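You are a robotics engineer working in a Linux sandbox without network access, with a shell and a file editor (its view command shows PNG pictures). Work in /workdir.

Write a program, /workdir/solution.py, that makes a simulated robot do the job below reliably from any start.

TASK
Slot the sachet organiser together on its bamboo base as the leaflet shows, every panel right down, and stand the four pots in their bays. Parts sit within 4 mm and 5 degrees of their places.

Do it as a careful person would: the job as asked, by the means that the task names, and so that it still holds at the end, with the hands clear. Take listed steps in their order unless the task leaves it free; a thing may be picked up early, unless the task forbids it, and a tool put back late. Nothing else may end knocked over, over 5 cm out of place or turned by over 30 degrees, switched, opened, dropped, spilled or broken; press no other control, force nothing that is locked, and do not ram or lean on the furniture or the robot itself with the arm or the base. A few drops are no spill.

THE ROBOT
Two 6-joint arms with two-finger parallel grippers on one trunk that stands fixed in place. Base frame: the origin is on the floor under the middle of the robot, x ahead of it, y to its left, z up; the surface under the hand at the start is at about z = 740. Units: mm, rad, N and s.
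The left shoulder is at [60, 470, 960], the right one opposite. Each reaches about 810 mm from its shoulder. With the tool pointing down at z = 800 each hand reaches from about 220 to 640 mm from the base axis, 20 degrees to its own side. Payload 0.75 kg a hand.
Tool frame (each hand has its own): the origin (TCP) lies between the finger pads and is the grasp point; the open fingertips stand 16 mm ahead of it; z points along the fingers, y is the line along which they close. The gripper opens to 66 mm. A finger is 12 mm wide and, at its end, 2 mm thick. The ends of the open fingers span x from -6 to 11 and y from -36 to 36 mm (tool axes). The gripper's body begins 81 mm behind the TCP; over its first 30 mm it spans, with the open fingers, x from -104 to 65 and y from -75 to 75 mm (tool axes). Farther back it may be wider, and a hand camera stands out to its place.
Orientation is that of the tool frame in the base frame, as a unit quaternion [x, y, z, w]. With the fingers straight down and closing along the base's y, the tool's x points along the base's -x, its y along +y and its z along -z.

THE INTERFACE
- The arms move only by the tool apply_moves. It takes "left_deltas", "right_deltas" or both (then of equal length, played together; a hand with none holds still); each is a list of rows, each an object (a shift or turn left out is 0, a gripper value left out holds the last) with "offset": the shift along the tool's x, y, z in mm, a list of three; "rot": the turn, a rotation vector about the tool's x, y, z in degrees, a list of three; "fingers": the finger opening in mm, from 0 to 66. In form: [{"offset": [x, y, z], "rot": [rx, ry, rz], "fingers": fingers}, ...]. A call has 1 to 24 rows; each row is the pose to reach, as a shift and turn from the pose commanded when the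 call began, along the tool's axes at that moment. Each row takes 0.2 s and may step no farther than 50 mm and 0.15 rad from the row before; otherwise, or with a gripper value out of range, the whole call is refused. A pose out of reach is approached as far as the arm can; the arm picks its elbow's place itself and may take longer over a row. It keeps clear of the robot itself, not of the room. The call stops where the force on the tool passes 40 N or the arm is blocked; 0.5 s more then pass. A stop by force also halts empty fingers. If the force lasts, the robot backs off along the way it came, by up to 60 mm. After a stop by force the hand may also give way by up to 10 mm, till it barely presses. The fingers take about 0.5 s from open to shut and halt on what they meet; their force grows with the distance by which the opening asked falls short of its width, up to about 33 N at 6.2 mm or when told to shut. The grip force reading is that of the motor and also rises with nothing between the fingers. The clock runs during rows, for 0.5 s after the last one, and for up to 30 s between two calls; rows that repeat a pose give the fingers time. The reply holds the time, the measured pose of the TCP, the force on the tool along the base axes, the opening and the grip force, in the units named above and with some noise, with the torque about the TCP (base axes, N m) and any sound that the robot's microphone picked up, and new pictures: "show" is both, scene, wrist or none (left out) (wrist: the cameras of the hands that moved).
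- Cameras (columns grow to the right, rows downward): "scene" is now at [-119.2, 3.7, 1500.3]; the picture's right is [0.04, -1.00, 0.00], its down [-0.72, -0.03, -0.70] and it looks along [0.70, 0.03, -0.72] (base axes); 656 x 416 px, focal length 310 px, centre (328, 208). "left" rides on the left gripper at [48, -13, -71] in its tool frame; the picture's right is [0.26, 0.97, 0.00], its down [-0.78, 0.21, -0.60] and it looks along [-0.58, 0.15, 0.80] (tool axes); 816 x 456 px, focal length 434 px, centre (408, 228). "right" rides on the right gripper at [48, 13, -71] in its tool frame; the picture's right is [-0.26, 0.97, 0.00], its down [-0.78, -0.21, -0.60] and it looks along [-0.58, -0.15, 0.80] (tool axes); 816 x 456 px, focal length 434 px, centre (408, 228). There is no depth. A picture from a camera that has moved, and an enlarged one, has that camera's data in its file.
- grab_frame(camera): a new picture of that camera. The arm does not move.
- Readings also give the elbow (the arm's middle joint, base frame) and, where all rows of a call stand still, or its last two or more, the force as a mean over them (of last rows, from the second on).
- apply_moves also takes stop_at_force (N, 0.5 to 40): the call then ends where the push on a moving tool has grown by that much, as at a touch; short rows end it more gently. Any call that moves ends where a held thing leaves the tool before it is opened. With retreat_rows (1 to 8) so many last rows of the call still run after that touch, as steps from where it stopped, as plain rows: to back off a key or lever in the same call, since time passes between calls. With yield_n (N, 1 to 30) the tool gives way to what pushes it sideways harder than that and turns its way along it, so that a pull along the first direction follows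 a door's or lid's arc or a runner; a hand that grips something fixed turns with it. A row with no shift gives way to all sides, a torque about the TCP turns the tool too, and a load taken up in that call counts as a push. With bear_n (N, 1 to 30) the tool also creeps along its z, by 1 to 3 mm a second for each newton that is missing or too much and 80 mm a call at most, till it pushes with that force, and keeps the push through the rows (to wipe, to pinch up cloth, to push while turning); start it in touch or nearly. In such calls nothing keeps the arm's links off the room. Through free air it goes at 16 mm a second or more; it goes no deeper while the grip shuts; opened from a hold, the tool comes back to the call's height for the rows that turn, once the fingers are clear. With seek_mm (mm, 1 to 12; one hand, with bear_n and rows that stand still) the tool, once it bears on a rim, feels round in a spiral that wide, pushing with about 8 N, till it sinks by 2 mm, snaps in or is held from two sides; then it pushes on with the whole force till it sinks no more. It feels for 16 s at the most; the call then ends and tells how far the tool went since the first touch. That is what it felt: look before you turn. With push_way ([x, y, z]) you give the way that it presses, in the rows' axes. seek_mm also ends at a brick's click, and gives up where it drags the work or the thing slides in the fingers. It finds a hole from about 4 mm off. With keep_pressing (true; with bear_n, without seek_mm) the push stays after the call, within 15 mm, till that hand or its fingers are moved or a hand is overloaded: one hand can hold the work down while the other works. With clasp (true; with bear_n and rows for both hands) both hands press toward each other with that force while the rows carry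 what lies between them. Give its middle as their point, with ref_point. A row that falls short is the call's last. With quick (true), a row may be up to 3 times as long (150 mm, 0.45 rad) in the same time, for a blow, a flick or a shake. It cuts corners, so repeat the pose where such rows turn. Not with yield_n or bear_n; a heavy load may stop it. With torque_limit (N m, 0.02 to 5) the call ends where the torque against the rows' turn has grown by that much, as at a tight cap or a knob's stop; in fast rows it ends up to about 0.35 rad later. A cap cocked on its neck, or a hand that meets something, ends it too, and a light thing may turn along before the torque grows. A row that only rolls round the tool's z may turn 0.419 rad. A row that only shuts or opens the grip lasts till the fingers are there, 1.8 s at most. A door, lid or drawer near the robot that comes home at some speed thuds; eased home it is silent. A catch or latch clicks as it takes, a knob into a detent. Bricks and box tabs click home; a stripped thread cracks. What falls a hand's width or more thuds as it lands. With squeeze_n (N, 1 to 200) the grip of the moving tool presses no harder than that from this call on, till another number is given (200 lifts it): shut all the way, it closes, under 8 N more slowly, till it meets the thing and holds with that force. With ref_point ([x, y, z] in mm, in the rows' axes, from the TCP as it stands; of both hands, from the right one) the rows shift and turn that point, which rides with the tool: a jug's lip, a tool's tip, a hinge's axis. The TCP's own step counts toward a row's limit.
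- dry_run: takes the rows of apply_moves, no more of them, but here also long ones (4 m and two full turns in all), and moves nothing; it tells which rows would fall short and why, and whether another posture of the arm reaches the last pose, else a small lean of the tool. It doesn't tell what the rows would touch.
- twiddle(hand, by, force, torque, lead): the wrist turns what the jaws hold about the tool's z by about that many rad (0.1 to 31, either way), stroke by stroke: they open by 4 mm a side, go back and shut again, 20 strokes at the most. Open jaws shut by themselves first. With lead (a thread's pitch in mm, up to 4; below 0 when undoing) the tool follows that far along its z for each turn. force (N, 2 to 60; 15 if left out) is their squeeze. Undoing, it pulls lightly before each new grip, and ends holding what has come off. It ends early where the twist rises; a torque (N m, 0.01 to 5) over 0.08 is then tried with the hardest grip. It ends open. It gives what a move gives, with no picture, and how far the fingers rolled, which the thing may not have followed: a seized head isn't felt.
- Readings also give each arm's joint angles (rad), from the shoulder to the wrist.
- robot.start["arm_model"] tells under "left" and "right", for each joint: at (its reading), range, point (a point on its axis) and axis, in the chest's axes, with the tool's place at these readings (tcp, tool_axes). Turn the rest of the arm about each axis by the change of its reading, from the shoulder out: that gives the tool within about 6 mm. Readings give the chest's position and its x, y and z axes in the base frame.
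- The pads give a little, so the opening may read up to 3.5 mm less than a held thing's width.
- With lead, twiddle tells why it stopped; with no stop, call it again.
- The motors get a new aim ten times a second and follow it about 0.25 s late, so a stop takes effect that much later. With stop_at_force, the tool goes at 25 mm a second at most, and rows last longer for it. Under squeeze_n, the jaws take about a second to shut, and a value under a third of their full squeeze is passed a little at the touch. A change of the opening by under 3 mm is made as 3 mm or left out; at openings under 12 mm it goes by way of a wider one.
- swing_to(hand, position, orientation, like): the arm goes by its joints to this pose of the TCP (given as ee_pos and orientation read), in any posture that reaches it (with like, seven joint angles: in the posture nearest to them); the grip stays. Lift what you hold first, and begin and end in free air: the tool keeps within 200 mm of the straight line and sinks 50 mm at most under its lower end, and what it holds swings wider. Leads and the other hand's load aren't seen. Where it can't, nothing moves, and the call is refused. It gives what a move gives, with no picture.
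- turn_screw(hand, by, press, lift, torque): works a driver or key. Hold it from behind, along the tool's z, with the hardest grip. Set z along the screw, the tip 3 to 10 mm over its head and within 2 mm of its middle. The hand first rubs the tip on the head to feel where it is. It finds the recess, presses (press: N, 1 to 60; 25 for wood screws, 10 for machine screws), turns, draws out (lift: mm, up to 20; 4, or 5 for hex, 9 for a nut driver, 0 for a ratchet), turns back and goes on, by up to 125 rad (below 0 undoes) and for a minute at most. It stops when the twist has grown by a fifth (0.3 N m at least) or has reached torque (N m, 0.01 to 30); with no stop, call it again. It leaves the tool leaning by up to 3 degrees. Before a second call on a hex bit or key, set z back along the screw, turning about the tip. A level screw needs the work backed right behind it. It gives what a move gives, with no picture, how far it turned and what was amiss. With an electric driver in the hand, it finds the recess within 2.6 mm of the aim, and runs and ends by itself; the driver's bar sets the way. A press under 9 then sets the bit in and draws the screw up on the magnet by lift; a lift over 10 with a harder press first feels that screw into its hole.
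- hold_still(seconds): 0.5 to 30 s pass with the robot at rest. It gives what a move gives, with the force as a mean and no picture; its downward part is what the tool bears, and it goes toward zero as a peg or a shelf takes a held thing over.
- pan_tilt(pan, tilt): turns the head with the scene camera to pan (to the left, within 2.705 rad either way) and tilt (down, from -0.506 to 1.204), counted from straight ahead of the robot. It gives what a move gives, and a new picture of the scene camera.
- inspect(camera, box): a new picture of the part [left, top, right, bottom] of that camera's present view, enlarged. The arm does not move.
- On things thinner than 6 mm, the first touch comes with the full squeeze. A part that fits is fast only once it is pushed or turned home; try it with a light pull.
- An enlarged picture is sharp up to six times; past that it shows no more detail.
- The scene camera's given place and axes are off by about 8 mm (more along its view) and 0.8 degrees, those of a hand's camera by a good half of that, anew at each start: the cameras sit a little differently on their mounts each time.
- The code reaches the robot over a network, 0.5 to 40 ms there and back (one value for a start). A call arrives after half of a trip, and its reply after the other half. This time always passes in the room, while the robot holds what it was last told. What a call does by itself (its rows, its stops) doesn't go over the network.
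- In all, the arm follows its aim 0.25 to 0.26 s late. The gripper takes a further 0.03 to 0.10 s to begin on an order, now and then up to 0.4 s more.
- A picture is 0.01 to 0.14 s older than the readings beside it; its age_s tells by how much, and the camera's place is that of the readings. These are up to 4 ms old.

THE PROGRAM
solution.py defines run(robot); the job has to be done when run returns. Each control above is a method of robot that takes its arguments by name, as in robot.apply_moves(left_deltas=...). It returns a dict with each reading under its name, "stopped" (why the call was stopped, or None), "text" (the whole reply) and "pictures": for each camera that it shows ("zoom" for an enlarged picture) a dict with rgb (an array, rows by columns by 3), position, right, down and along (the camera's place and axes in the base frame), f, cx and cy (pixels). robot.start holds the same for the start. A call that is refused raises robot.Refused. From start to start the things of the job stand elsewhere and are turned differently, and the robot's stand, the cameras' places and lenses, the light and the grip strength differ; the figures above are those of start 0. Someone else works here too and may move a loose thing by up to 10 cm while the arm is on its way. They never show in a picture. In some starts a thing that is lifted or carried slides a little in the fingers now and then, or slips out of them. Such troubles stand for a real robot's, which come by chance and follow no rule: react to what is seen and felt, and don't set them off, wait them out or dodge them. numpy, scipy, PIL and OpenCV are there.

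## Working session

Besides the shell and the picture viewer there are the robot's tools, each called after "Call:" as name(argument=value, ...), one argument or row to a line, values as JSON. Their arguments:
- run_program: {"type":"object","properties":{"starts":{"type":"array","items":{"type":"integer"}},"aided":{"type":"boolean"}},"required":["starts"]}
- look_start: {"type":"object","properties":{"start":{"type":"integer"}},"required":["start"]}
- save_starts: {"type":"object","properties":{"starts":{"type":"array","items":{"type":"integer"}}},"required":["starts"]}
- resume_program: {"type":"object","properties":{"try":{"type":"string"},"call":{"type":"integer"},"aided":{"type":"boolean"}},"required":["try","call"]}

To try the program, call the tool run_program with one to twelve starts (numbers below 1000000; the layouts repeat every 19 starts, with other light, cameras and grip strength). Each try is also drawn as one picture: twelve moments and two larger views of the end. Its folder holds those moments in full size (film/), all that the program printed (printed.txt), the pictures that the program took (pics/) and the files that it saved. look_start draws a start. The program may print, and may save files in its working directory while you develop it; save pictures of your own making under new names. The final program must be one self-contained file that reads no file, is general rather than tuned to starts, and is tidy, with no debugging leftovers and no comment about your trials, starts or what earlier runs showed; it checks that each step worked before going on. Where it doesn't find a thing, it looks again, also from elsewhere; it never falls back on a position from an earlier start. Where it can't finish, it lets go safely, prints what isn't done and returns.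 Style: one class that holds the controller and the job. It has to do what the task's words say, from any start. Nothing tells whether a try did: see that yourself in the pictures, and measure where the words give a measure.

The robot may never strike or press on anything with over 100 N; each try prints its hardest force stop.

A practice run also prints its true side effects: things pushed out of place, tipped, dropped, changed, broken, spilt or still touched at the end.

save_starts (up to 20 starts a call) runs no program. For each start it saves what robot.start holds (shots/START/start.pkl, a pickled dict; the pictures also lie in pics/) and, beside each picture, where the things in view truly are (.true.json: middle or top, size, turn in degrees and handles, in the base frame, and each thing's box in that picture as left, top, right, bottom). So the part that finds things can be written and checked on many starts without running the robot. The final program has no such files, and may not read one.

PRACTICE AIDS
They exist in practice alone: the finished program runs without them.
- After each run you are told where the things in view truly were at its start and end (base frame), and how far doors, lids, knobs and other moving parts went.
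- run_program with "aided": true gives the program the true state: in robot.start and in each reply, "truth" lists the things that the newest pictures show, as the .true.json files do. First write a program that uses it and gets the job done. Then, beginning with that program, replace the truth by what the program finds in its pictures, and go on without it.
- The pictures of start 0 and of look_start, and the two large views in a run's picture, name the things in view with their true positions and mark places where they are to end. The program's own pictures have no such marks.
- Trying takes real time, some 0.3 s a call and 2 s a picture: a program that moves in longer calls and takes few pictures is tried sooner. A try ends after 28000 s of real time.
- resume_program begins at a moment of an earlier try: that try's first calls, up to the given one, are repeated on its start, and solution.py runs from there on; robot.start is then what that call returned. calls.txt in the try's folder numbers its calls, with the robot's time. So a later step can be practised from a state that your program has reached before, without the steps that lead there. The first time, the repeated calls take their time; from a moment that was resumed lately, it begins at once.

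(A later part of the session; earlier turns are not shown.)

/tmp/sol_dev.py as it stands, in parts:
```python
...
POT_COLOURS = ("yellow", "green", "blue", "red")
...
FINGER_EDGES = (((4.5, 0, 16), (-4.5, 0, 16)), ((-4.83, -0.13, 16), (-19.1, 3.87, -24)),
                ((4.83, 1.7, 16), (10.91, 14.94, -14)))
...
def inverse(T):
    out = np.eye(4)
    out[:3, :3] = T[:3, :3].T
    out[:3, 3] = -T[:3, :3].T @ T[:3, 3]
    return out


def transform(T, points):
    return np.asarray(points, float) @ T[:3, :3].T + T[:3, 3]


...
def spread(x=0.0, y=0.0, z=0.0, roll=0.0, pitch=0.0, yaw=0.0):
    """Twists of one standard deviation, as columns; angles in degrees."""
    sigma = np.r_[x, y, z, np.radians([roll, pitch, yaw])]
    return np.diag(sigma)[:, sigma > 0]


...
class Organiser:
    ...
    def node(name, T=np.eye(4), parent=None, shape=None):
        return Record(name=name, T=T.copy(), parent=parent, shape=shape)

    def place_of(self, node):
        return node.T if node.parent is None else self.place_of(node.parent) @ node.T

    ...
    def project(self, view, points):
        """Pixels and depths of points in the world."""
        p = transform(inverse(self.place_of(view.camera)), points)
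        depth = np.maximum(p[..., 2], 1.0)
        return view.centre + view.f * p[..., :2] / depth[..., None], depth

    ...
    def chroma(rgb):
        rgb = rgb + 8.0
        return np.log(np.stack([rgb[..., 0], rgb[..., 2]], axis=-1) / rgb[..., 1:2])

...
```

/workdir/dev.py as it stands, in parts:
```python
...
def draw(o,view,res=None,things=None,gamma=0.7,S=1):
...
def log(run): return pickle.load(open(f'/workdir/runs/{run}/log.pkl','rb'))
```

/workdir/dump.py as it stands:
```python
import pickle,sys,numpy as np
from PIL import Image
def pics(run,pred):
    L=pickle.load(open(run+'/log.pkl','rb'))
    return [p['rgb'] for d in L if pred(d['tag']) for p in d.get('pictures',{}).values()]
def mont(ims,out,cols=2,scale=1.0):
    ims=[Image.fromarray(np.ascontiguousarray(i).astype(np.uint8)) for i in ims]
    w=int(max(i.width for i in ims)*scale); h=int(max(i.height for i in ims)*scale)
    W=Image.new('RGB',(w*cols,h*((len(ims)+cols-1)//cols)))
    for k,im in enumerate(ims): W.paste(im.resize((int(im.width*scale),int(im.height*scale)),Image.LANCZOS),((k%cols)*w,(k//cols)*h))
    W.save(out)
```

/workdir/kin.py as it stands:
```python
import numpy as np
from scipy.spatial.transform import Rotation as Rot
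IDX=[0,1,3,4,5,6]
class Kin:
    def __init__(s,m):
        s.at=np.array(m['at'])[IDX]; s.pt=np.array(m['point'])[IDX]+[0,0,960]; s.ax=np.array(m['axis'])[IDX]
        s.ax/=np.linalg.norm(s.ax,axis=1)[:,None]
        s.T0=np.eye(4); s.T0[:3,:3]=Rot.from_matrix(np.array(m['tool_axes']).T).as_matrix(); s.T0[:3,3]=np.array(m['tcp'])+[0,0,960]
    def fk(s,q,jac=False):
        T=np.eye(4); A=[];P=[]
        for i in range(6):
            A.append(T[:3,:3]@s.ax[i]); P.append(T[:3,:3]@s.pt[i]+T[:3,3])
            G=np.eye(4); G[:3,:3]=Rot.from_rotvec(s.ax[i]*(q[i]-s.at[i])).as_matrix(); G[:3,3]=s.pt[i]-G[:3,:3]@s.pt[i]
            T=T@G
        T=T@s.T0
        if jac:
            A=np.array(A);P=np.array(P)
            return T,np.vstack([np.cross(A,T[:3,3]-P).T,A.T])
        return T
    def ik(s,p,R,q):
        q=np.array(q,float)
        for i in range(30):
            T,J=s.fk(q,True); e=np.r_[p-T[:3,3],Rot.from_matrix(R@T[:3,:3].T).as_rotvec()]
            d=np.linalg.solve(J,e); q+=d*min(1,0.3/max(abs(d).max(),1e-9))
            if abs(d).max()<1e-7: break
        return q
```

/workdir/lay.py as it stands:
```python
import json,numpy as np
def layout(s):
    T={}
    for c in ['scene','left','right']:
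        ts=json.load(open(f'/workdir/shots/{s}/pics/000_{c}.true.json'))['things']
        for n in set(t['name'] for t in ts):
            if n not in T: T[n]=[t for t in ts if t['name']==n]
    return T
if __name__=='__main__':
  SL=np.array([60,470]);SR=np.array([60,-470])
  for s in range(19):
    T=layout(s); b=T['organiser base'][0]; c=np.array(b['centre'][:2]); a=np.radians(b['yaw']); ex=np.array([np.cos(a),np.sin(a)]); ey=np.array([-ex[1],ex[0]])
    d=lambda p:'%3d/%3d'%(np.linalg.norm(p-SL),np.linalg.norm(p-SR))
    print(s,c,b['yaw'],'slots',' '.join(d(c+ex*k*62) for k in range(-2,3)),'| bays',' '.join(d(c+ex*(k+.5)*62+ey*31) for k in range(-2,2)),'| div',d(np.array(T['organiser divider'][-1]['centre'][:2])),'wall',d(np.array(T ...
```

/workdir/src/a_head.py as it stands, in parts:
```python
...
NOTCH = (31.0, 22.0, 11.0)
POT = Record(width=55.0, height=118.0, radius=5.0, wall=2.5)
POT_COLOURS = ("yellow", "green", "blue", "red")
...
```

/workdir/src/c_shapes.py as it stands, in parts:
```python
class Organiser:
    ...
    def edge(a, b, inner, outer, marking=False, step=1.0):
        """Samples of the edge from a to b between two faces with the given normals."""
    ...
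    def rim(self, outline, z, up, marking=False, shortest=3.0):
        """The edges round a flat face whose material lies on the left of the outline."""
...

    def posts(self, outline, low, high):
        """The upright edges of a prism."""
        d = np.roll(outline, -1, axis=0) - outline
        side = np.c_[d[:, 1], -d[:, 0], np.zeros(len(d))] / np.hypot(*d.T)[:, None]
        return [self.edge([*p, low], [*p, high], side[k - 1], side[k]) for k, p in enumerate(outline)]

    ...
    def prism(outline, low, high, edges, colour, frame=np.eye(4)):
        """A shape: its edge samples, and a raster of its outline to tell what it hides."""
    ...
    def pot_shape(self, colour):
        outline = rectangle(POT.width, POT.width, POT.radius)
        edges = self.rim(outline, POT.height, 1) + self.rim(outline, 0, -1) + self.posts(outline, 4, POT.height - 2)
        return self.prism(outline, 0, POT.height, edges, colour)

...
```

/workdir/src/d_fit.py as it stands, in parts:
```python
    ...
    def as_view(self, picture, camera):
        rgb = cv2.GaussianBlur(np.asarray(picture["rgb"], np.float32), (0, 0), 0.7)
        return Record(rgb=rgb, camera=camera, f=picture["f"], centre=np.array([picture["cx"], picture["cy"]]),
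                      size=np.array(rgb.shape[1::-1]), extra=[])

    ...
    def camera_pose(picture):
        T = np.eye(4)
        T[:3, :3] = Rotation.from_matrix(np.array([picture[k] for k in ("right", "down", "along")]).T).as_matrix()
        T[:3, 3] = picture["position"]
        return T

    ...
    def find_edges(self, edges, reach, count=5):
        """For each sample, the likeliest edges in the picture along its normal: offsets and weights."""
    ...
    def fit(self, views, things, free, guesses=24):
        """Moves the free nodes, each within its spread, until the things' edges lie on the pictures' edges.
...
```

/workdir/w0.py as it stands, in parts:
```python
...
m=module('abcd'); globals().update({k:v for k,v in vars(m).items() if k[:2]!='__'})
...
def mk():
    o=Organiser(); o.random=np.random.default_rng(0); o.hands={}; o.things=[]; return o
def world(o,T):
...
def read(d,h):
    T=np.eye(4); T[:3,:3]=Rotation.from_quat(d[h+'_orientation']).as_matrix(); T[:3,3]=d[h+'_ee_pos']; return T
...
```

View /workdir/pics/m1.png

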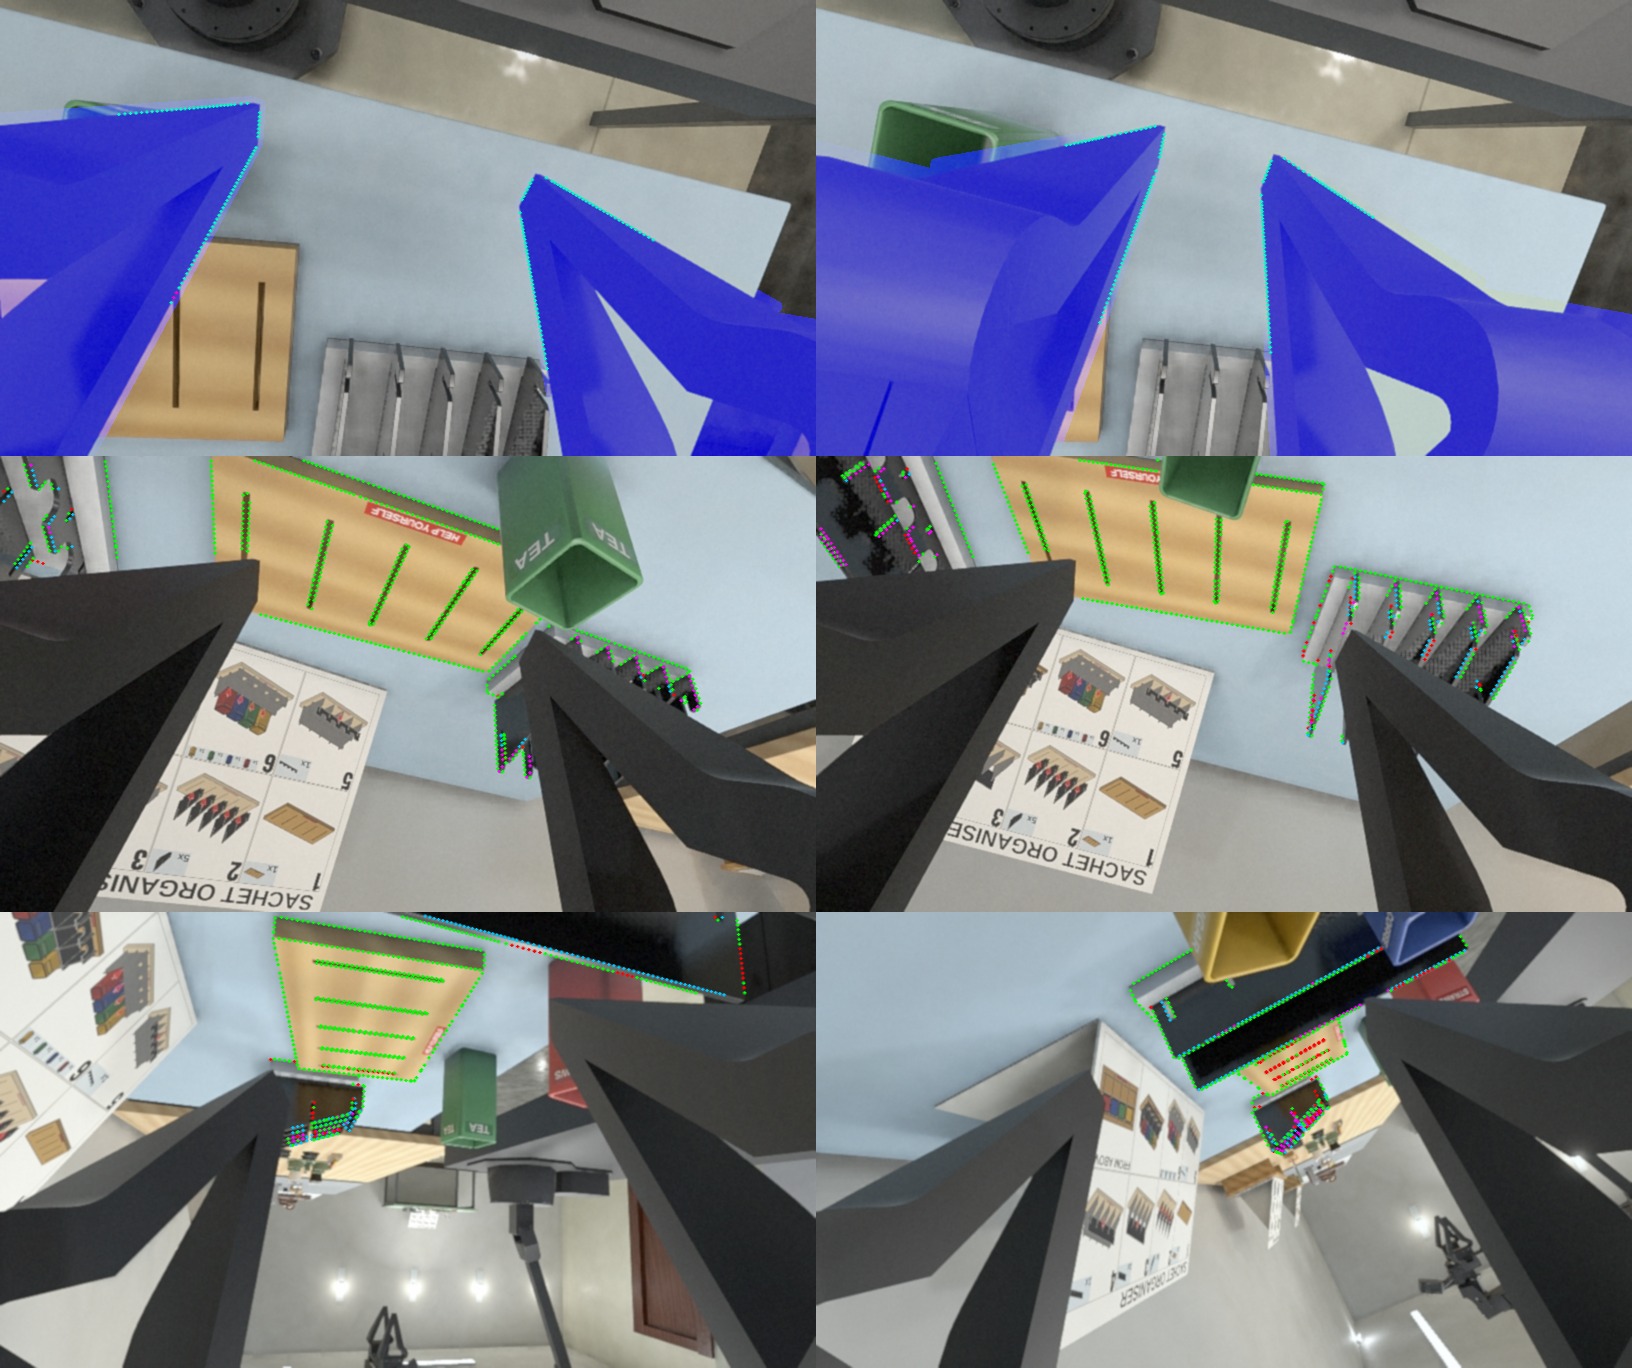

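```bash
cd /workdir && cat > t7.py <<'E'
from w0 import *
D=pickle.load(open('cal.pkl','rb'))
def axes(K,q):
    T=np.eye(4);A=[];P=[]
    for i in range(6):
        A.append(T[:3,:3]@K.ax[i]); P.append(T[:3,:3]@K.pt[i]+T[:3,3])
        G=np.eye(4); G[:3,:3]=Rotation.from_rotvec(K.ax[i]*(q[i]-K.at[i])).as_matrix(); G[:3,3]=K.pt[i]-G[:3,:3]@K.pt[i]; T=T@G
    return np.array(A),np.array(P),T@K.T0
def grav(K,q):
    A,P,T=axes(K,q); ms=[(1,(P[1]+P[2])/2,.8),(2,(P[2]+P[3])/2,.35),(3,(P[3]+P[4])/2,.4),(4,(P[4]+P[5])/2,.12),(5,transform(T,[-5,0,-100]),.7)]
    return np.array([sum(np.cross(p-P[j],[0,0,-9.81*mm])@A[j]/1000 for k,p,mm in ms if k>=j) for j in range(6)])
for key,(am,rows) in D.items():
    if len(rows)<15: continue
    K=Kin(am); E=[];Q=[];G=[]
    for r in rows:
        T,J=K.fk(r['q'],True); e=np.r_[r['T'][:3,3]-r['R'][:3,3],Rotation.from_matrix(r['T'][:3,:3]@r['R'][:3,:3].T).as_rotvec()]
        r['J']=J; r['e']=e; r['g']=grav(K,r['q']); r['Tn']=T
        r['dq']=r['q']-K.ik(*r['cmd'],r['q'])
    for name in ['off','off+tool+base','+grav','+grav+sign','+grav+sin','+grav+dq']:
        X=[];Y=[];W=[]
        for r in rows:
            J=r['J']; R=r['Tn'][:3,:3]; p=r['Tn'][:3,3]-K.pt[0]; B=np.zeros((6,6)); B[:3,:3]=R;B[3:,3:]=R
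            Bb=np.eye(6); Bb[:3,3:]=np.cross(np.eye(3),p).T
            cols=[J*0.03]
            if name!='off': cols+=[B*[2,2,3,.005,.005,.005],Bb*[3,3,3,.005,.005,.005]]
            if 'grav' in name: cols+=[(J*r['g'])[:,1:]*[.005,.005,.02,.02,.02]]
            if 'sign' in name: cols+=[(J*np.tanh(r['g']/0.02))[:,3:]*.005]
            if 'sin' in name: cols+=[J*np.sin(r['q'])*.01,J*np.cos(r['q'])*.01]
            if 'dq' in name: cols+=[J*r['dq']*.5]
            X.append(np.hstack(cols)); Y.append(r['e']); W.append(np.linalg.cholesky(np.linalg.inv(B@r['cov']@B.T+np.diag([.2,.2,.2,.0005,.0005,.0005])**2)).T)
        def solve(idx):
            A=np.vstack([W[i]@X[i] for i in idx]+[np.eye(X[0].shape[1])]); b=np.concatenate([W[i]@Y[i] for i in idx]+[np.zeros(X[0].shape[1])]); return np.linalg.lstsq(A,b,rcond=None)[0]
        loo=np.array([Y[i]-X[i]@solve([j for j in range(len(X)) if j!=i]) for i in range(len(X))])*[1,1,1,57,57,57]
        w=solve(range(len(X)))
        print(key,name.ljust(14),'LOO med',np.median(abs(loo),0),'rms',np.sqrt((loo**2).mean(0)), w.round(1) if name in('+grav',) else '')
E
python3 t7.py
```

```text
(0, 'left') off            LOO med [2.28 2.46 0.44 0.11 0.25 0.06] rms [3.3  4.45 0.86 0.2  0.3  0.12] 
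(0, 'left') off+tool+base  LOO med [0.4  0.21 0.42 0.04 0.1  0.06] rms [0.72 0.29 0.68 0.07 0.17 0.08] 
(0, 'left') +grav          LOO med [0.34 0.23 0.41 0.05 0.09 0.05] rms [0.7  0.28 0.68 0.07 0.17 0.08] [-0.2 -0.  -0.1 -0.  -0.5 -0.1  1.7 -0.1 -0.4  0.1  0.4  0.  -2.4 -0.9 -0.8  0.   0.4  0.   0.  -0.3 -0.1 -0.2  0.6]
(0, 'left') +grav+sign     LOO med [0.34 0.25 0.4  0.04 0.07 0.05] rms [0.7  0.31 0.67 0.06 0.17 0.07] 
(0, 'left') +grav+sin      LOO med [0.27 0.14 0.43 0.06 0.09 0.06] rms [0.69 0.29 0.68 0.07 0.17 0.07] 
(0, 'left') +grav+dq       LOO med [0.37 0.2  0.4  0.04 0.1  0.05] rms [0.7  0.26 0.67 0.06 0.17 0.08] 
(0, 'right') off            LOO med [4.73 1.87 0.99 0.2  0.64 0.38] rms [5.55 2.29 2.34 0.24 0.65 0.36] 
(0, 'right') off+tool+base  LOO med [0.56 0.35 0.64 0.07 0.09 0.07] rms [0.97 1.45 1.95 0.12 0.17 0.09] 
(0, 'right') +grav          LOO med [0.67 0.36 0.53 0.07 0.08 0.06] rms [0.95 1.41 1.86 0.12 0.16 0.08] [ 0.4  0.3  0.  -0.4  1.1 -1.6  1.9  0.1 -0.  -0.5  0.3 -0.3  3.5 -1.4  0.4 -0.  -0.3  0.1 -0.1 -0.2  0.1  0.1  0.9]
(0, 'right') +grav+sign     LOO med [0.62 0.34 0.5  0.08 0.11 0.06] rms [0.94 1.4  1.84 0.13 0.17 0.08] 
(0, 'right') +grav+sin      LOO med [0.54 0.23 0.5  0.08 0.09 0.05] rms [0.89 1.19 1.72 0.12 0.14 0.07] 
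(0, 'right') +grav+dq       LOO med [0.68 0.33 0.54 0.07 0.08 0.08] rms [0.95 1.38 1.89 0.13 0.17 0.08] 
(1, 'left') off            LOO med [2.8  2.82 0.66 0.11 0.15 0.05] rms [3.17 4.3  1.41 0.14 0.25 0.11] 
(1, 'left') off+tool+base  LOO med [0.59 0.37 0.38 0.09 0.13 0.05] rms [0.81 0.66 0.69 0.14 0.2  0.07] 
(1, 'left') +grav          LOO med [0.58 0.44 0.41 0.09 0.14 0.05] rms [0.8  0.67 0.66 0.15 0.2  0.07] [-0.4 -0.1  0.4  1.  -0.7  1.8  2.  -0.1 -1.2  0.4 -0.  -0.3 -1.   0.  -0.6  0.   0.1  0.1  0.  -0.4 -0.3 -0.  -0.7]
(1, 'left') +grav+sign     LOO med [0.6  0.41 0.42 0.1  0.14 0.05] rms [0.81 0.68 0.66 0.15 0.2  0.08] 
(1, 'left') +grav+sin      LOO med [0.56 0.32 0.26 0.09 0.12 0.04] rms [0.84 0.7  0.63 0.15 0.19 0.07] 
(1, 'left') +grav+dq       LOO med [0.62 0.44 0.38 0.11 0.15 0.06] rms [0.8  0.67 0.68 0.15 0.21 0.09] 
(2, 'left') off            LOO med [0.9  0.8  1.15 0.09 0.18 0.09] rms [2.2  1.5  1.48 0.15 0.26 0.12] 
(2, 'left') off+tool+base  LOO med [0.51 0.21 0.43 0.08 0.12 0.05] rms [0.68 0.37 0.7  0.12 0.14 0.07] 
(2, 'left') +grav          LOO med [0.5  0.24 0.42 0.07 0.12 0.06] rms [0.69 0.4  0.68 0.12 0.14 0.08] [ 0.2 -0.1  0.1 -0.5  1.2 -0.3  1.8  0.1 -0.4 -0.   0.5  0.   2.1 -0.2 -0.5  0.4 -0.1 -0.   0.  -0.2  0.1  0.2 -1. ]
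(2, 'left') +grav+sign     LOO med [0.54 0.31 0.42 0.07 0.13 0.04] rms [0.67 0.43 0.68 0.11 0.14 0.08] 
(2, 'left') +grav+sin      LOO med [0.52 0.22 0.42 0.06 0.12 0.04] rms [0.75 0.4  0.75 0.11 0.14 0.07] 
(2, 'left') +grav+dq       LOO med [0.49 0.29 0.42 0.07 0.14 0.05] rms [0.66 0.45 0.75 0.12 0.14 0.09] 
(3, 'left') off            LOO med [2.25 2.54 1.21 0.09 0.2  0.13] rms [2.54 4.6  1.51 0.15 0.25 0.19] 
(3, 'left') off+tool+base  LOO med [0.91 0.37 0.5  0.1  0.13 0.09] rms [1.07 0.65 0.87 0.14 0.24 0.1 ] 
(3, 'left') +grav          LOO med [0.88 0.36 0.45 0.11 0.15 0.09] rms [1.07 0.68 0.92 0.15 0.24 0.11] [-0.1 -0.1  0.1  0.3 -0.8  0.7  1.9 -0.2 -0.7  0.   0.4 -0.1 -1.9  0.1 -0.4 -0.5  0.3  0.   0.1 -0.1  0.1  0.1 -0.4]
(3, 'left') +grav+sign     LOO med [0.92 0.38 0.55 0.11 0.18 0.09] rms [1.08 0.69 0.99 0.15 0.24 0.11] 
(3, 'left') +grav+sin      LOO med [0.87 0.44 0.49 0.09 0.13 0.08] rms [1.07 0.67 0.78 0.15 0.25 0.12] 
(3, 'left') +grav+dq       LOO med [0.93 0.43 0.41 0.12 0.17 0.08] rms [1.12 0.68 0.93 0.18 0.26 0.11] 
(3, 'right') off            LOO med [2.98 1.22 1.18 0.11 0.43 0.19] rms [3.06 1.65 1.3  0.19 0.42 0.24] 
(3, 'right') off+tool+base  LOO med [0.38 0.39 0.38 0.05 0.07 0.05] rms [0.5  0.54 0.69 0.08 0.11 0.07] 
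(3, 'right') +grav          LOO med [0.41 0.38 0.43 0.04 0.07 0.06] rms [0.5  0.56 0.74 0.08 0.1  0.08] [ 0.5  0.  -0.  -1.1  0.8  1.9  1.9  0.3 -0.7  0.2  0.5  0.3  2.  -0.3 -0.3  0.3  0.6  0.1  0.  -0.1  0.   0.  -0.2]
(3, 'right') +grav+sign     LOO med [0.38 0.38 0.43 0.04 0.1  0.05] rms [0.52 0.57 0.74 0.08 0.1  0.08] 
(3, 'right') +grav+sin      LOO med [0.45 0.4  0.46 0.04 0.11 0.05] rms [0.57 0.65 0.71 0.08 0.11 0.08] 
(3, 'right') +grav+dq       LOO med [0.42 0.43 0.55 0.05 0.1  0.07] rms [0.5  0.59 0.78 0.09 0.11 0.08] 
```

```bash
cd /workdir
cat > t8.py <<'E'
from w0 import *
o=mk(); S=[]
for s in range(19,29):
    L=log('010_start%d'%s); T=layout(s%19)
    base,dh,wh,ds,ws,ps=world(o,T)
    sc=[d for d in L if d['tag']=='pt'][0]['pictures']['scene']; cam=o.node('cam',o.camera_pose(sc))
    V={d['tag'][2:]:o.as_view(d['pictures']['zoom'],cam) for d in L if d['tag'][:2]=='z ' and d['tag']!='z leaf'}
    r=o.fit([V['base']],[base],[(cam,spread(6,6,14,.6,.6,.6))])
    r=o.fit(list(V.values()),o.things,[(cam,spread(3,3,5,.3,.3,.3))]+[(n,spread(1,1,0,0,0,.7)) for n in [dh,wh]+ps],guesses=4)
    S.append((o.things,V,o.as_view(sc,cam),r))
# mean signed offsets (mm) by kind of edge
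from collections import defaultdict
acc=defaultdict(list)
for things,V,sv,r in S:
    o.things=things
    for g in r.groups:
        off,w=o.find_edges(g,6); ok=(w[:,0]>.3)&~g.crease; mm=off[:,0]*g.depth/g.view.f; P=transform(inverse(o.place_of(g.thing)),g.points)
        n=g.thing.name
        if n=='base': kind=np.where((abs(P[:,0])<135)&(abs(P[:,1])<70),np.where(abs(P[:,1])>55.3,'groove end','groove'),np.where(P[:,2]<-17,'bottom','top'))
        elif n in POT_COLOURS: n='pot'; kind=np.where(P[:,2]>117.5,'top',np.where(P[:,2]<.5,'bottom',np.where(P[:,2]>60,'upper','lower')))
        else: kind=np.full(len(P),'')
        for k in set(kind): acc[n,k]+=list(mm[ok&(kind==k)])
for k,v in sorted(acc.items()): print(k,len(v),np.percentile(v,[25,50,75]) if v else '')
things,V,sv,r=S[1]; o.things=things
ks=[k for k in V if 'pot' in k]
mont([draw(o,V[k],r) for k in ks[:2]]+[(255*(np.clip(V[k].rgb,0,255)/255)**.7) for k in ks[:2]],'pics/m1.png',2,1.2)
print(layout(1)['green tea pot'])
E
python3 t8.py; python3 - <<'E'
import sys; sys.path.insert(0,'/workdir')
from dev import *
L=log('009_start0'); d=[d for d in L if d['tag']=='slow'][3]
print({k:v for k,v in d.items() if k not in('pictures','truth','cmd')})
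print({k:(v.tolist() if hasattr(v,'tolist') else v) for k,v in d['pictures']['left'].items() if k!='rgb'})
E
```

```text
('base', np.str_('bottom')) 2106 [-0.08 -0.02  0.05]
('base', np.str_('groove')) 5838 [-0.45 -0.24 -0.05]
('base', np.str_('groove end')) 172 [-0.24 -0.14 -0.03]
('base', np.str_('top')) 5448 [-0.18 -0.04  0.06]
('dh', np.str_('')) 1564 [-0.44 -0.1   0.12]
('div', np.str_('')) 6279 [-0.45 -0.13  0.09]
('low', np.str_('')) 2435 [-0.06  0.05  0.16]
('notched', np.str_('')) 1192 [-0.34 -0.15  0.02]
('pot', np.str_('bottom')) 1834 [-1.14 -0.54 -0.15]
('pot', np.str_('lower')) 2111 [-0.85 -0.47 -0.16]
('pot', np.str_('top')) 3264 [-0.29 -0.08  0.04]
('pot', np.str_('upper')) 2690 [-0.26 -0.11  0.02]
('tall', np.str_('')) 2270 [-0.16 -0.06  0.06]
('wh', np.str_('')) 3117 [-0.58 -0.04  0.11]
[{'name': 'green tea pot', 'centre': [335.0, 173.0, 799.0], 'size': [55.0, 55.0, 118.0], 'yaw': 0.0, 'tilt': 0, 'foot_top_z': [740.0, 858.0], 'box': [230, 223, 260, 265]}]
{'stopped': None, 'time_s': 36.3, 'left_ee_pos': [412.7, 114.8, 946.0], 'left_orientation': [-0.45, 0.892, 0.001, -0.041], 'left_contact_force': [2.2, -3.8, 0.9], 'left_mean force': [2.68, -2.89, 1.32], 'left_ft_torque': [0.04, -0.01, 0.09], 'left_finger_gap': 66.0, 'left_grasp_force': 0.0, 'left_joint angles': [0.759, 0.555, 0.0, 1.145, 0.077, 1.471, 1.684], 'left_elbow': [211.0, 326.0, 1183.9], 'right_ee_pos': [301.6, -559.6, 1144.5], 'right_orientation': [-0.001, 1.0, 0.003, -0.008], 'right_contact_force': [1.4, 0.7, 0.6], 'right_mean force': [1.73, -0.1, 0.57], 'right_ft_torque': [-0.01, 0.0, -0.02], 'right_finger_gap': 66.0, 'right_grasp_force': 0.1, 'right_joint angles': [-0.354, -0.286, 0.0, 1.588, -0.002, 1.859, -0.358], 'right_elbow': [34.1, -460.1, 1265.0], "left joints allow a turn about the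 tool's z of": [4.712, -1.396], 'chest position': [0.0, 0.1, 959.9], 'chest axes': [[1.0, 0.0, 0.0], [0.0, 1.0, 0.0], [0.0, 0.0, 1.0]], 'head pan, tilt': [0.098, 0.801], 'tag': 'slow'}
{'position': [399.4, 71.1, 1018.9], 'right': [-0.9278, 0.3689, 0.0553], 'down': [0.3373, 0.7665, 0.5466], 'along': [0.1593, 0.5257, -0.8356], 'f': 434.3, 'cx': 408.0, 'cy': 228.0, 'age_s': 0.046}
```

View /workdir/pics/m1.png

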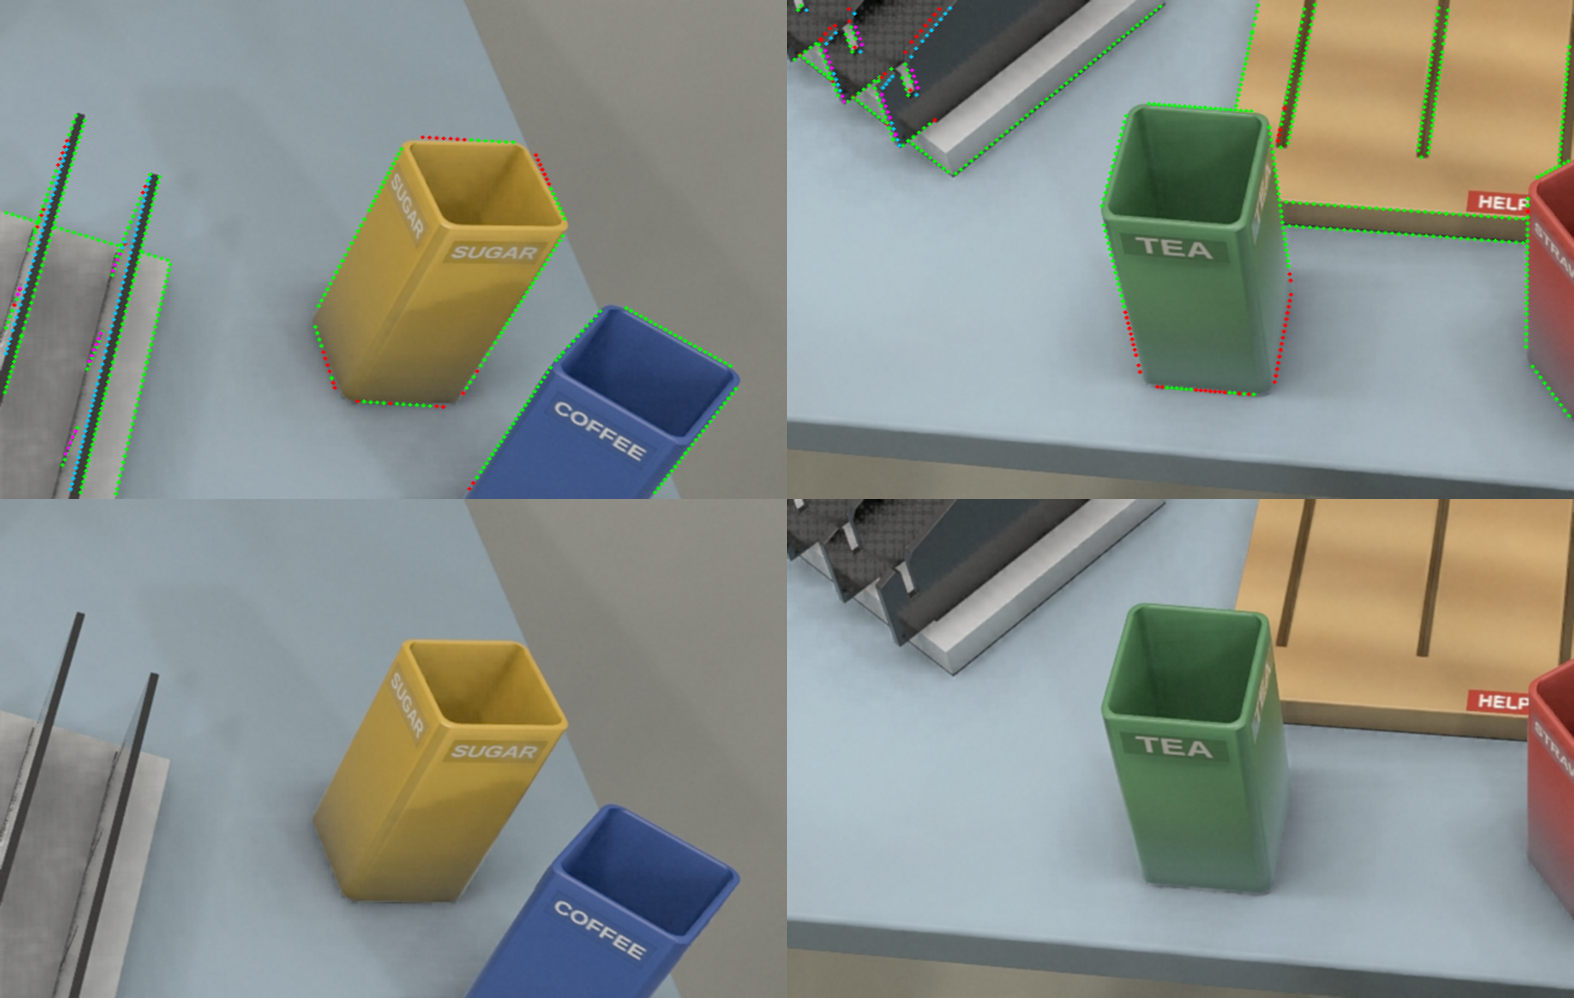

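```bash
cd /workdir && python3 - <<'E'
s=open('src/c_shapes.py').read()
s=s.replace('''    def posts(self, outline, low, high):
        """The upright edges of a prism."""''','''    def posts(self, outline, low, high, taper=1.0):
        """The upright edges of a prism whose foot is smaller by the factor taper."""''')
s=s.replace("self.edge([*p, low], [*p, high], side[k - 1], side[k])","self.edge([*p * taper, low], [*p, high], side[k - 1], side[k])")
s=s.replace('''        edges = self.rim(outline, POT.height, 1) + self.rim(outline, 0, -1) + self.posts(outline, 4, POT.height - 2)
''','''        edges = self.rim(outline, POT.height, 1) + self.rim(outline * POT.taper, 0, -1)
        edges += self.posts(outline, 4, POT.height - 2, POT.taper)
''')
open('src/c_shapes.py','w').write(s)
s=open('src/a_head.py').read()
s=s.replace("radius=5.0, wall=2.5","radius=5.0, taper=0.95")
open('src/a_head.py','w').write(s)
E
cat > t8.py <<'E'
from w0 import *
o=mk(); S=[]
for s in range(19,27):
    L=log('010_start%d'%s); T=layout(s%19)
    base,dh,wh,ds,ws,ps=world(o,T)
    sc=[d for d in L if d['tag']=='pt'][0]['pictures']['scene']; cam=o.node('cam',o.camera_pose(sc))
    V={d['tag'][2:]:o.as_view(d['pictures']['zoom'],cam) for d in L if d['tag'][:2]=='z ' and d['tag']!='z leaf'}
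    r=o.fit([V['base']],[base],[(cam,spread(6,6,14,.6,.6,.6))])
    r=o.fit(list(V.values()),o.things,[(cam,spread(3,3,5,.3,.3,.3))]+[(n,spread(1,1,0,0,0,.7)) for n in [dh,wh]+ps],guesses=4)
    S.append((o.things,V,ps))
def sc(**kw):
    vars(m.POT).update(kw); tot=0; sh=[]
    for things,V,ps in S:
        o.things=things
        for p in ps: p.shape=o.pot_shape(p.name)
        for p in ps:
            v=[V[k] for k in V if p.name in k]
            if v: r=o.fit(v,[p],[(p,spread(1,1,0,0,0,1))],guesses=3); tot+=r.score; sh.append(r.seen[id(p)].share)
    print(kw,round(tot),round(np.mean(sh),3),round(min(sh),2))
for t in(.91,.93,.945,.96,.98,1): sc(taper=t)
for r in(3,4,5,6,7,8): sc(taper=.95,radius=r)
for w in(54,54.5,55,55.5): sc(taper=.95,radius=6,width=w)
E
python3 t8.py
```

```text
{'taper': 0.91} 1796 0.593 0.39
{'taper': 0.93} 2060 0.69 0.57
{'taper': 0.945} 2336 0.803 0.64
{'taper': 0.96} 2552 0.877 0.56
{'taper': 0.98} 2397 0.826 0.6
{'taper': 1} 2028 0.699 0.54
{'taper': 0.95, 'radius': 3} 2208 0.793 0.51
{'taper': 0.95, 'radius': 4} 2409 0.84 0.62
{'taper': 0.95, 'radius': 5} 2419 0.836 0.64
{'taper': 0.95, 'radius': 6} 2122 0.745 0.54
{'taper': 0.95, 'radius': 7} 1871 0.675 0.49
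{'taper': 0.95, 'radius': 8} 1823 0.636 0.43
{'taper': 0.95, 'radius': 6, 'width': 54} 1855 0.644 0.46
{'taper': 0.95, 'radius': 6, 'width': 54.5} 1885 0.664 0.51
{'taper': 0.95, 'radius': 6, 'width': 55} 2087 0.741 0.46
{'taper': 0.95, 'radius': 6, 'width': 55.5} 2317 0.819 0.63
```

```bash
cd /workdir && sed -i '/^for t in/,$d' t8.py && cat >> t8.py <<'E'
for t in(.958,.964,.97):
  for r in(4,4.5,5): sc(taper=t,radius=r,width=55)
sc(taper=.964,radius=5,width=55.3)
E
python3 t8.py
cat > t9.py <<'E'
from w0 import *
ims=[]
for s in (19,20,21,22,23,24,25,26):
    L=log('010_start%d'%s); ims.append([d for d in L if d['tag']=='pt'][0]['pictures']['scene']['rgb'])
    print(np.median(ims[-1][170:300,200:450].reshape(-1,3),0))
mont(ims[:6],'pics/m1.png',2,1.2)
E
python3 t9.py; cat tab.py
```

```text
{'taper': 0.958, 'radius': 4, 'width': 55} 2382 0.846 0.68
{'taper': 0.958, 'radius': 4.5, 'width': 55} 2504 0.87 0.68
{'taper': 0.958, 'radius': 5, 'width': 55} 2511 0.869 0.6
{'taper': 0.964, 'radius': 4, 'width': 55} 2299 0.834 0.56
{'taper': 0.964, 'radius': 4.5, 'width': 55} 2435 0.849 0.59
{'taper': 0.964, 'radius': 5, 'width': 55} 2545 0.862 0.56
{'taper': 0.97, 'radius': 4, 'width': 55} 2220 0.802 0.66
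{'taper': 0.97, 'radius': 4.5, 'width': 55} 2431 0.853 0.71
{'taper': 0.97, 'radius': 5, 'width': 55} 2552 0.871 0.74
{'taper': 0.964, 'radius': 5, 'width': 55.3} 2449 0.841 0.71
[108. 114. 119.]
[139. 148. 148.]
[ 96.  99. 102.]
[114. 121. 119.]
[106. 117. 124.]
[113. 119. 119.]
[126. 124. 124.]
[ 99. 102. 102.]
import json,pickle
for s in range(19):
    T={}
    for c in ['scene']:
        for t in json.load(open(f'shots/{s}/pics/000_{c}.true.json'))['things']:
            T.setdefault(t['name'],[]).append(t)
    print('start',s)
    for n,l in T.items():
        t=l[0]
        print('   %-24s'%n,len(l),t['centre'],t['size'],t['yaw'],t['foot_top_z'])
```

View /workdir/pics/m1.png

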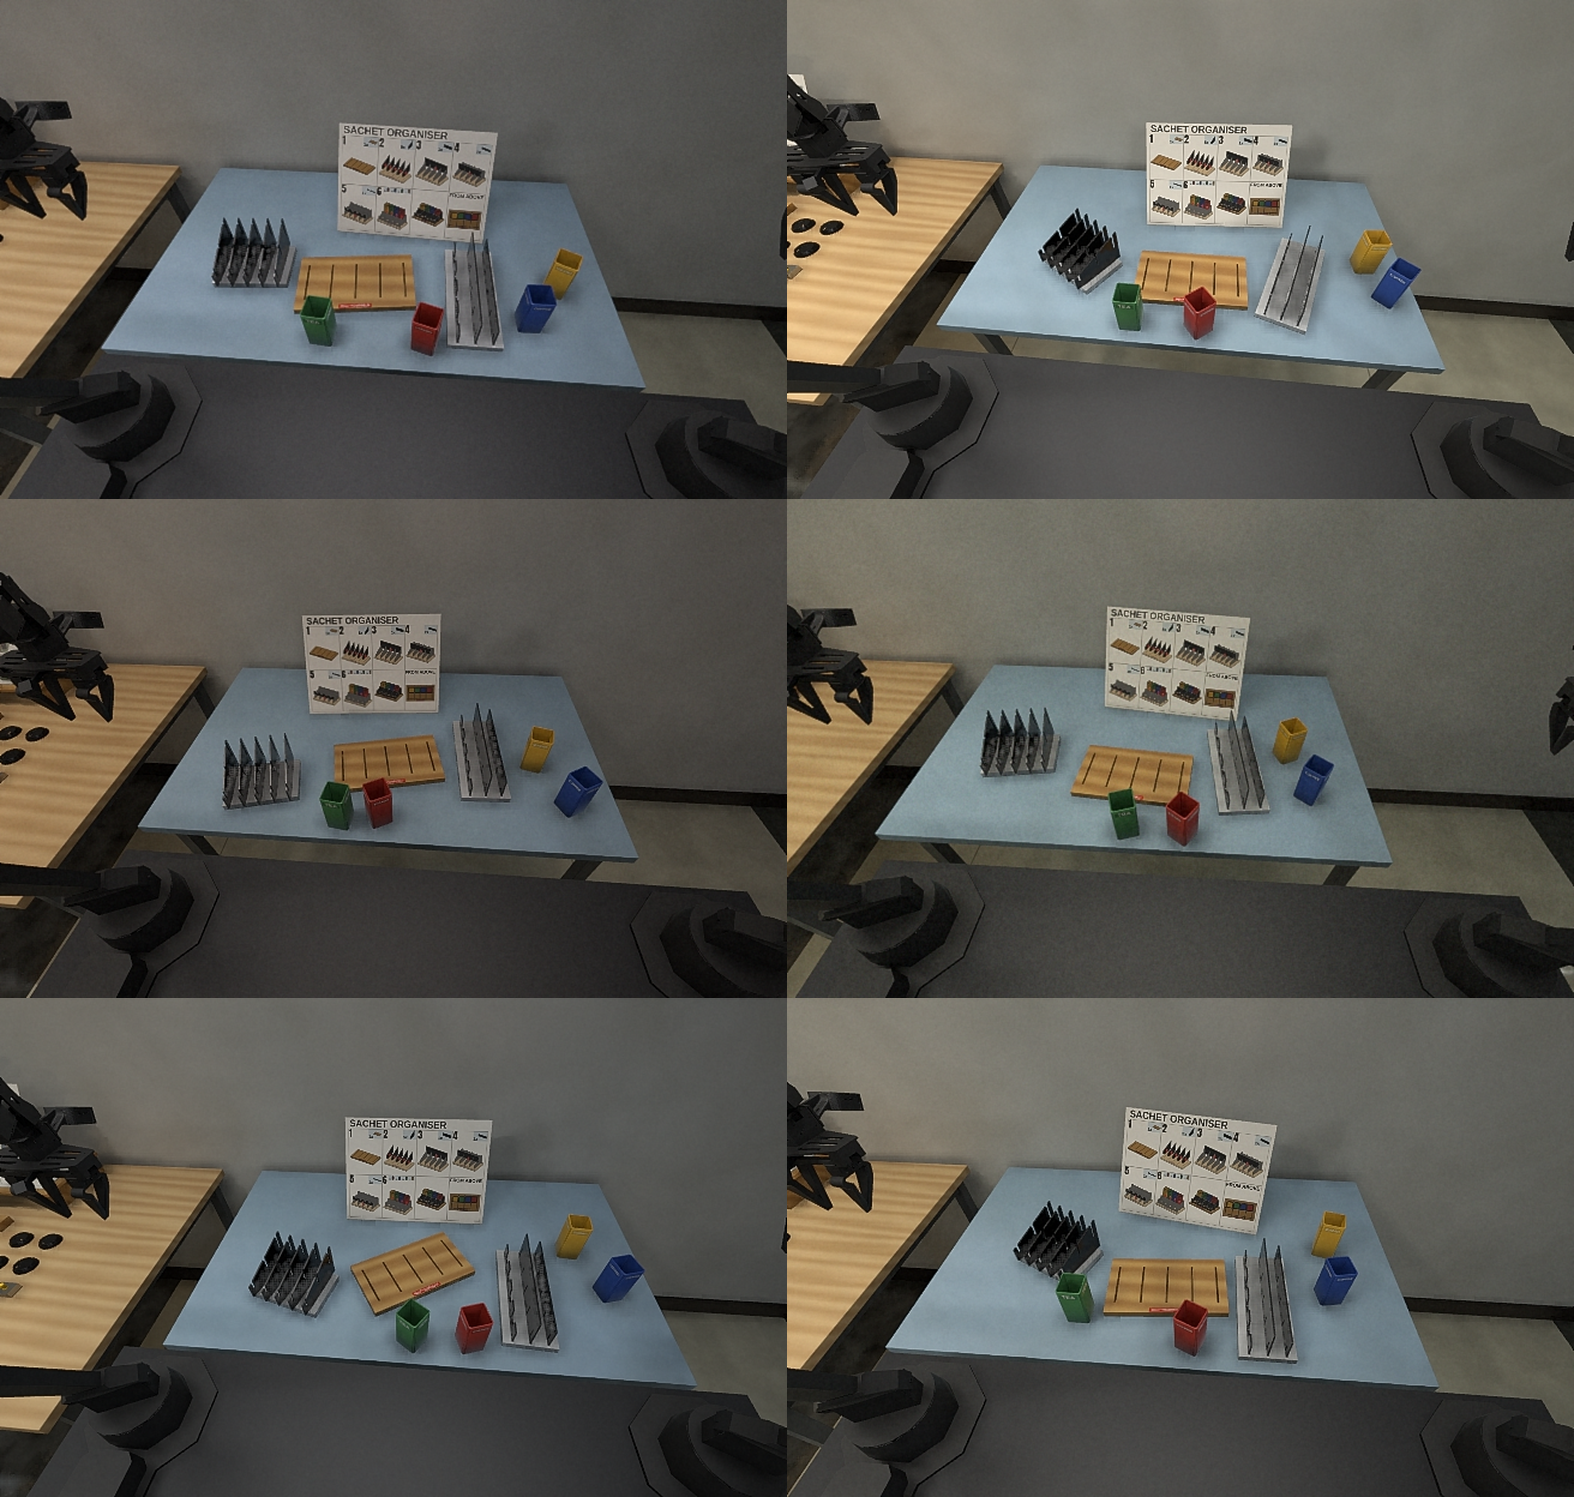

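```bash
cd /workdir && sed -i 's/taper=0.95)/taper=0.965)/' src/a_head.py && cat > t9.py <<'E'
from w0 import *
from collections import defaultdict
o=mk(); acc=defaultdict(list)
for s in range(19,29):
    L=log('010_start%d'%s); T=layout(s%19)
    base,dh,wh,ds,ws,ps=world(o,T)
    sc=[d for d in L if d['tag']=='pt'][0]['pictures']['scene']; cam=o.node('cam',o.camera_pose(sc)); v=o.as_view(sc,cam)
    V={d['tag'][2:]:o.as_view(d['pictures']['zoom'],cam) for d in L if d['tag'][:2]=='z ' and d['tag']!='z leaf'}
    r=o.fit([V['base']],[base],[(cam,spread(6,6,14,.6,.6,.6))])
    r=o.fit(list(V.values()),o.things,[(cam,spread(3,3,5,.3,.3,.3))]+[(n,spread(1,1,0,0,0,.7)) for n in [dh,wh]+ps],guesses=4)
    F=np.dstack([o.chroma(v.rgb),np.log(v.rgb.mean(2)+8)])
    def at(P): p=o.project(v,P)[0].astype(int); return F[p[:,1].clip(0,415),p[:,0].clip(0,655)]
    g=np.array(list(product(range(300,700,10),range(-450,560,10),[740]))); tab=np.median(at(g),0); acc['abs table'].append(tab[None]); 
    Q=at(g)-tab; acc['table'].append(Q[np.abs(Q[:,:2]).max(1)<.12])
    for t in o.things:
        P=t.shape.points; c=P.mean(0); P=c+(P-c)*.85
        if t.name=='base': P[:,2]=0
        acc[t.name].append(at(transform(o.place_of(t),P))-tab)
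    # table rectangle
    g=np.array(list(product(range(100,1200,2),range(-800,900,2),[740]))); Q=(at(g)-tab).reshape(550,850,3)
    M=((np.hypot(Q[...,0],Q[...,1])<.12)&(Q[...,2]>-.45)).astype(np.uint8); M=cv2.morphologyEx(M,cv2.MORPH_OPEN,np.ones((7,7)))
    c=max(cv2.findContours(M,0,1)[0],key=cv2.contourArea); (cx,cy),(w,h),a=cv2.minAreaRect(c); print(s,100+2*cy,-800+2*cx,2*w,2*h,a)
for k,v in acc.items():
    v=np.vstack(v); print(k.ljust(10),np.percentile(v,[10,50,90],axis=0).T.ravel())
E
python3 t9.py
```

```text
19 586.5627746582031 97.18499755859375 722.6719970703125 1210.283447265625 89.27246856689453
20 632.4114990234375 49.4549560546875 712.5582275390625 1203.404052734375 89.57559967041016
21 630.0 98.0 712.0 1204.0 90.0
22 630.9900512695312 147.335693359375 722.308349609375 1207.578369140625 89.57242584228516
23 583.0 -1.0 710.0 1206.0 90.0
24 578.8868103027344 98.52020263671875 715.9793090820312 1206.326416015625 89.88917541503906
25 628.726318359375 99.5233154296875 719.801025390625 1202.9317626953125 89.6834487915039
26 627.0 147.0 722.0 1210.0 90.0
27 676.6777954101562 97.239501953125 727.290283203125 1210.900634765625 89.5523910522461
28 633.0 97.0 718.0 1206.0 90.0
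abs table  [-0.14 -0.12 -0.09  0.03  0.05  0.09  4.63  4.79  4.88]
table      [-0.02 -0.    0.1  -0.06  0.01  0.02 -0.48  0.06  0.22]
base       [ 0.35  0.4   0.49 -0.66 -0.54 -0.48 -0.56 -0.12  0.03]
dh         [ 0.07  0.11  0.13 -0.08 -0.06 -0.04 -1.56 -0.59 -0.04]
wh         [ 0.11  0.12  0.13 -0.08 -0.07 -0.06 -0.68 -0.03  0.23]
div        [-0.03  0.09  0.13 -0.08 -0.05  0.02 -1.75 -0.9  -0.35]
notched    [ 0.1   0.12  0.13 -0.09 -0.07 -0.06 -0.65 -0.36 -0.01]
tall       [ 0.09  0.12  0.13 -0.09 -0.07 -0.04 -0.73 -0.43 -0.2 ]
low        [ 0.04  0.11  0.13 -0.08 -0.07 -0.02 -0.94 -0.58 -0.34]
yellow     [ 0.28  0.34  0.41 -1.16 -0.85 -0.61 -0.6  -0.35 -0.18]
green      [-0.48 -0.31 -0.17 -0.6  -0.41 -0.25 -1.22 -0.77 -0.46]
blue       [-0.31 -0.21 -0.11  0.35  0.5   0.63 -1.03 -0.74 -0.56]
red        [ 0.58  0.9   1.36 -0.25 -0.14 -0.05 -1.18 -0.74 -0.46]
```

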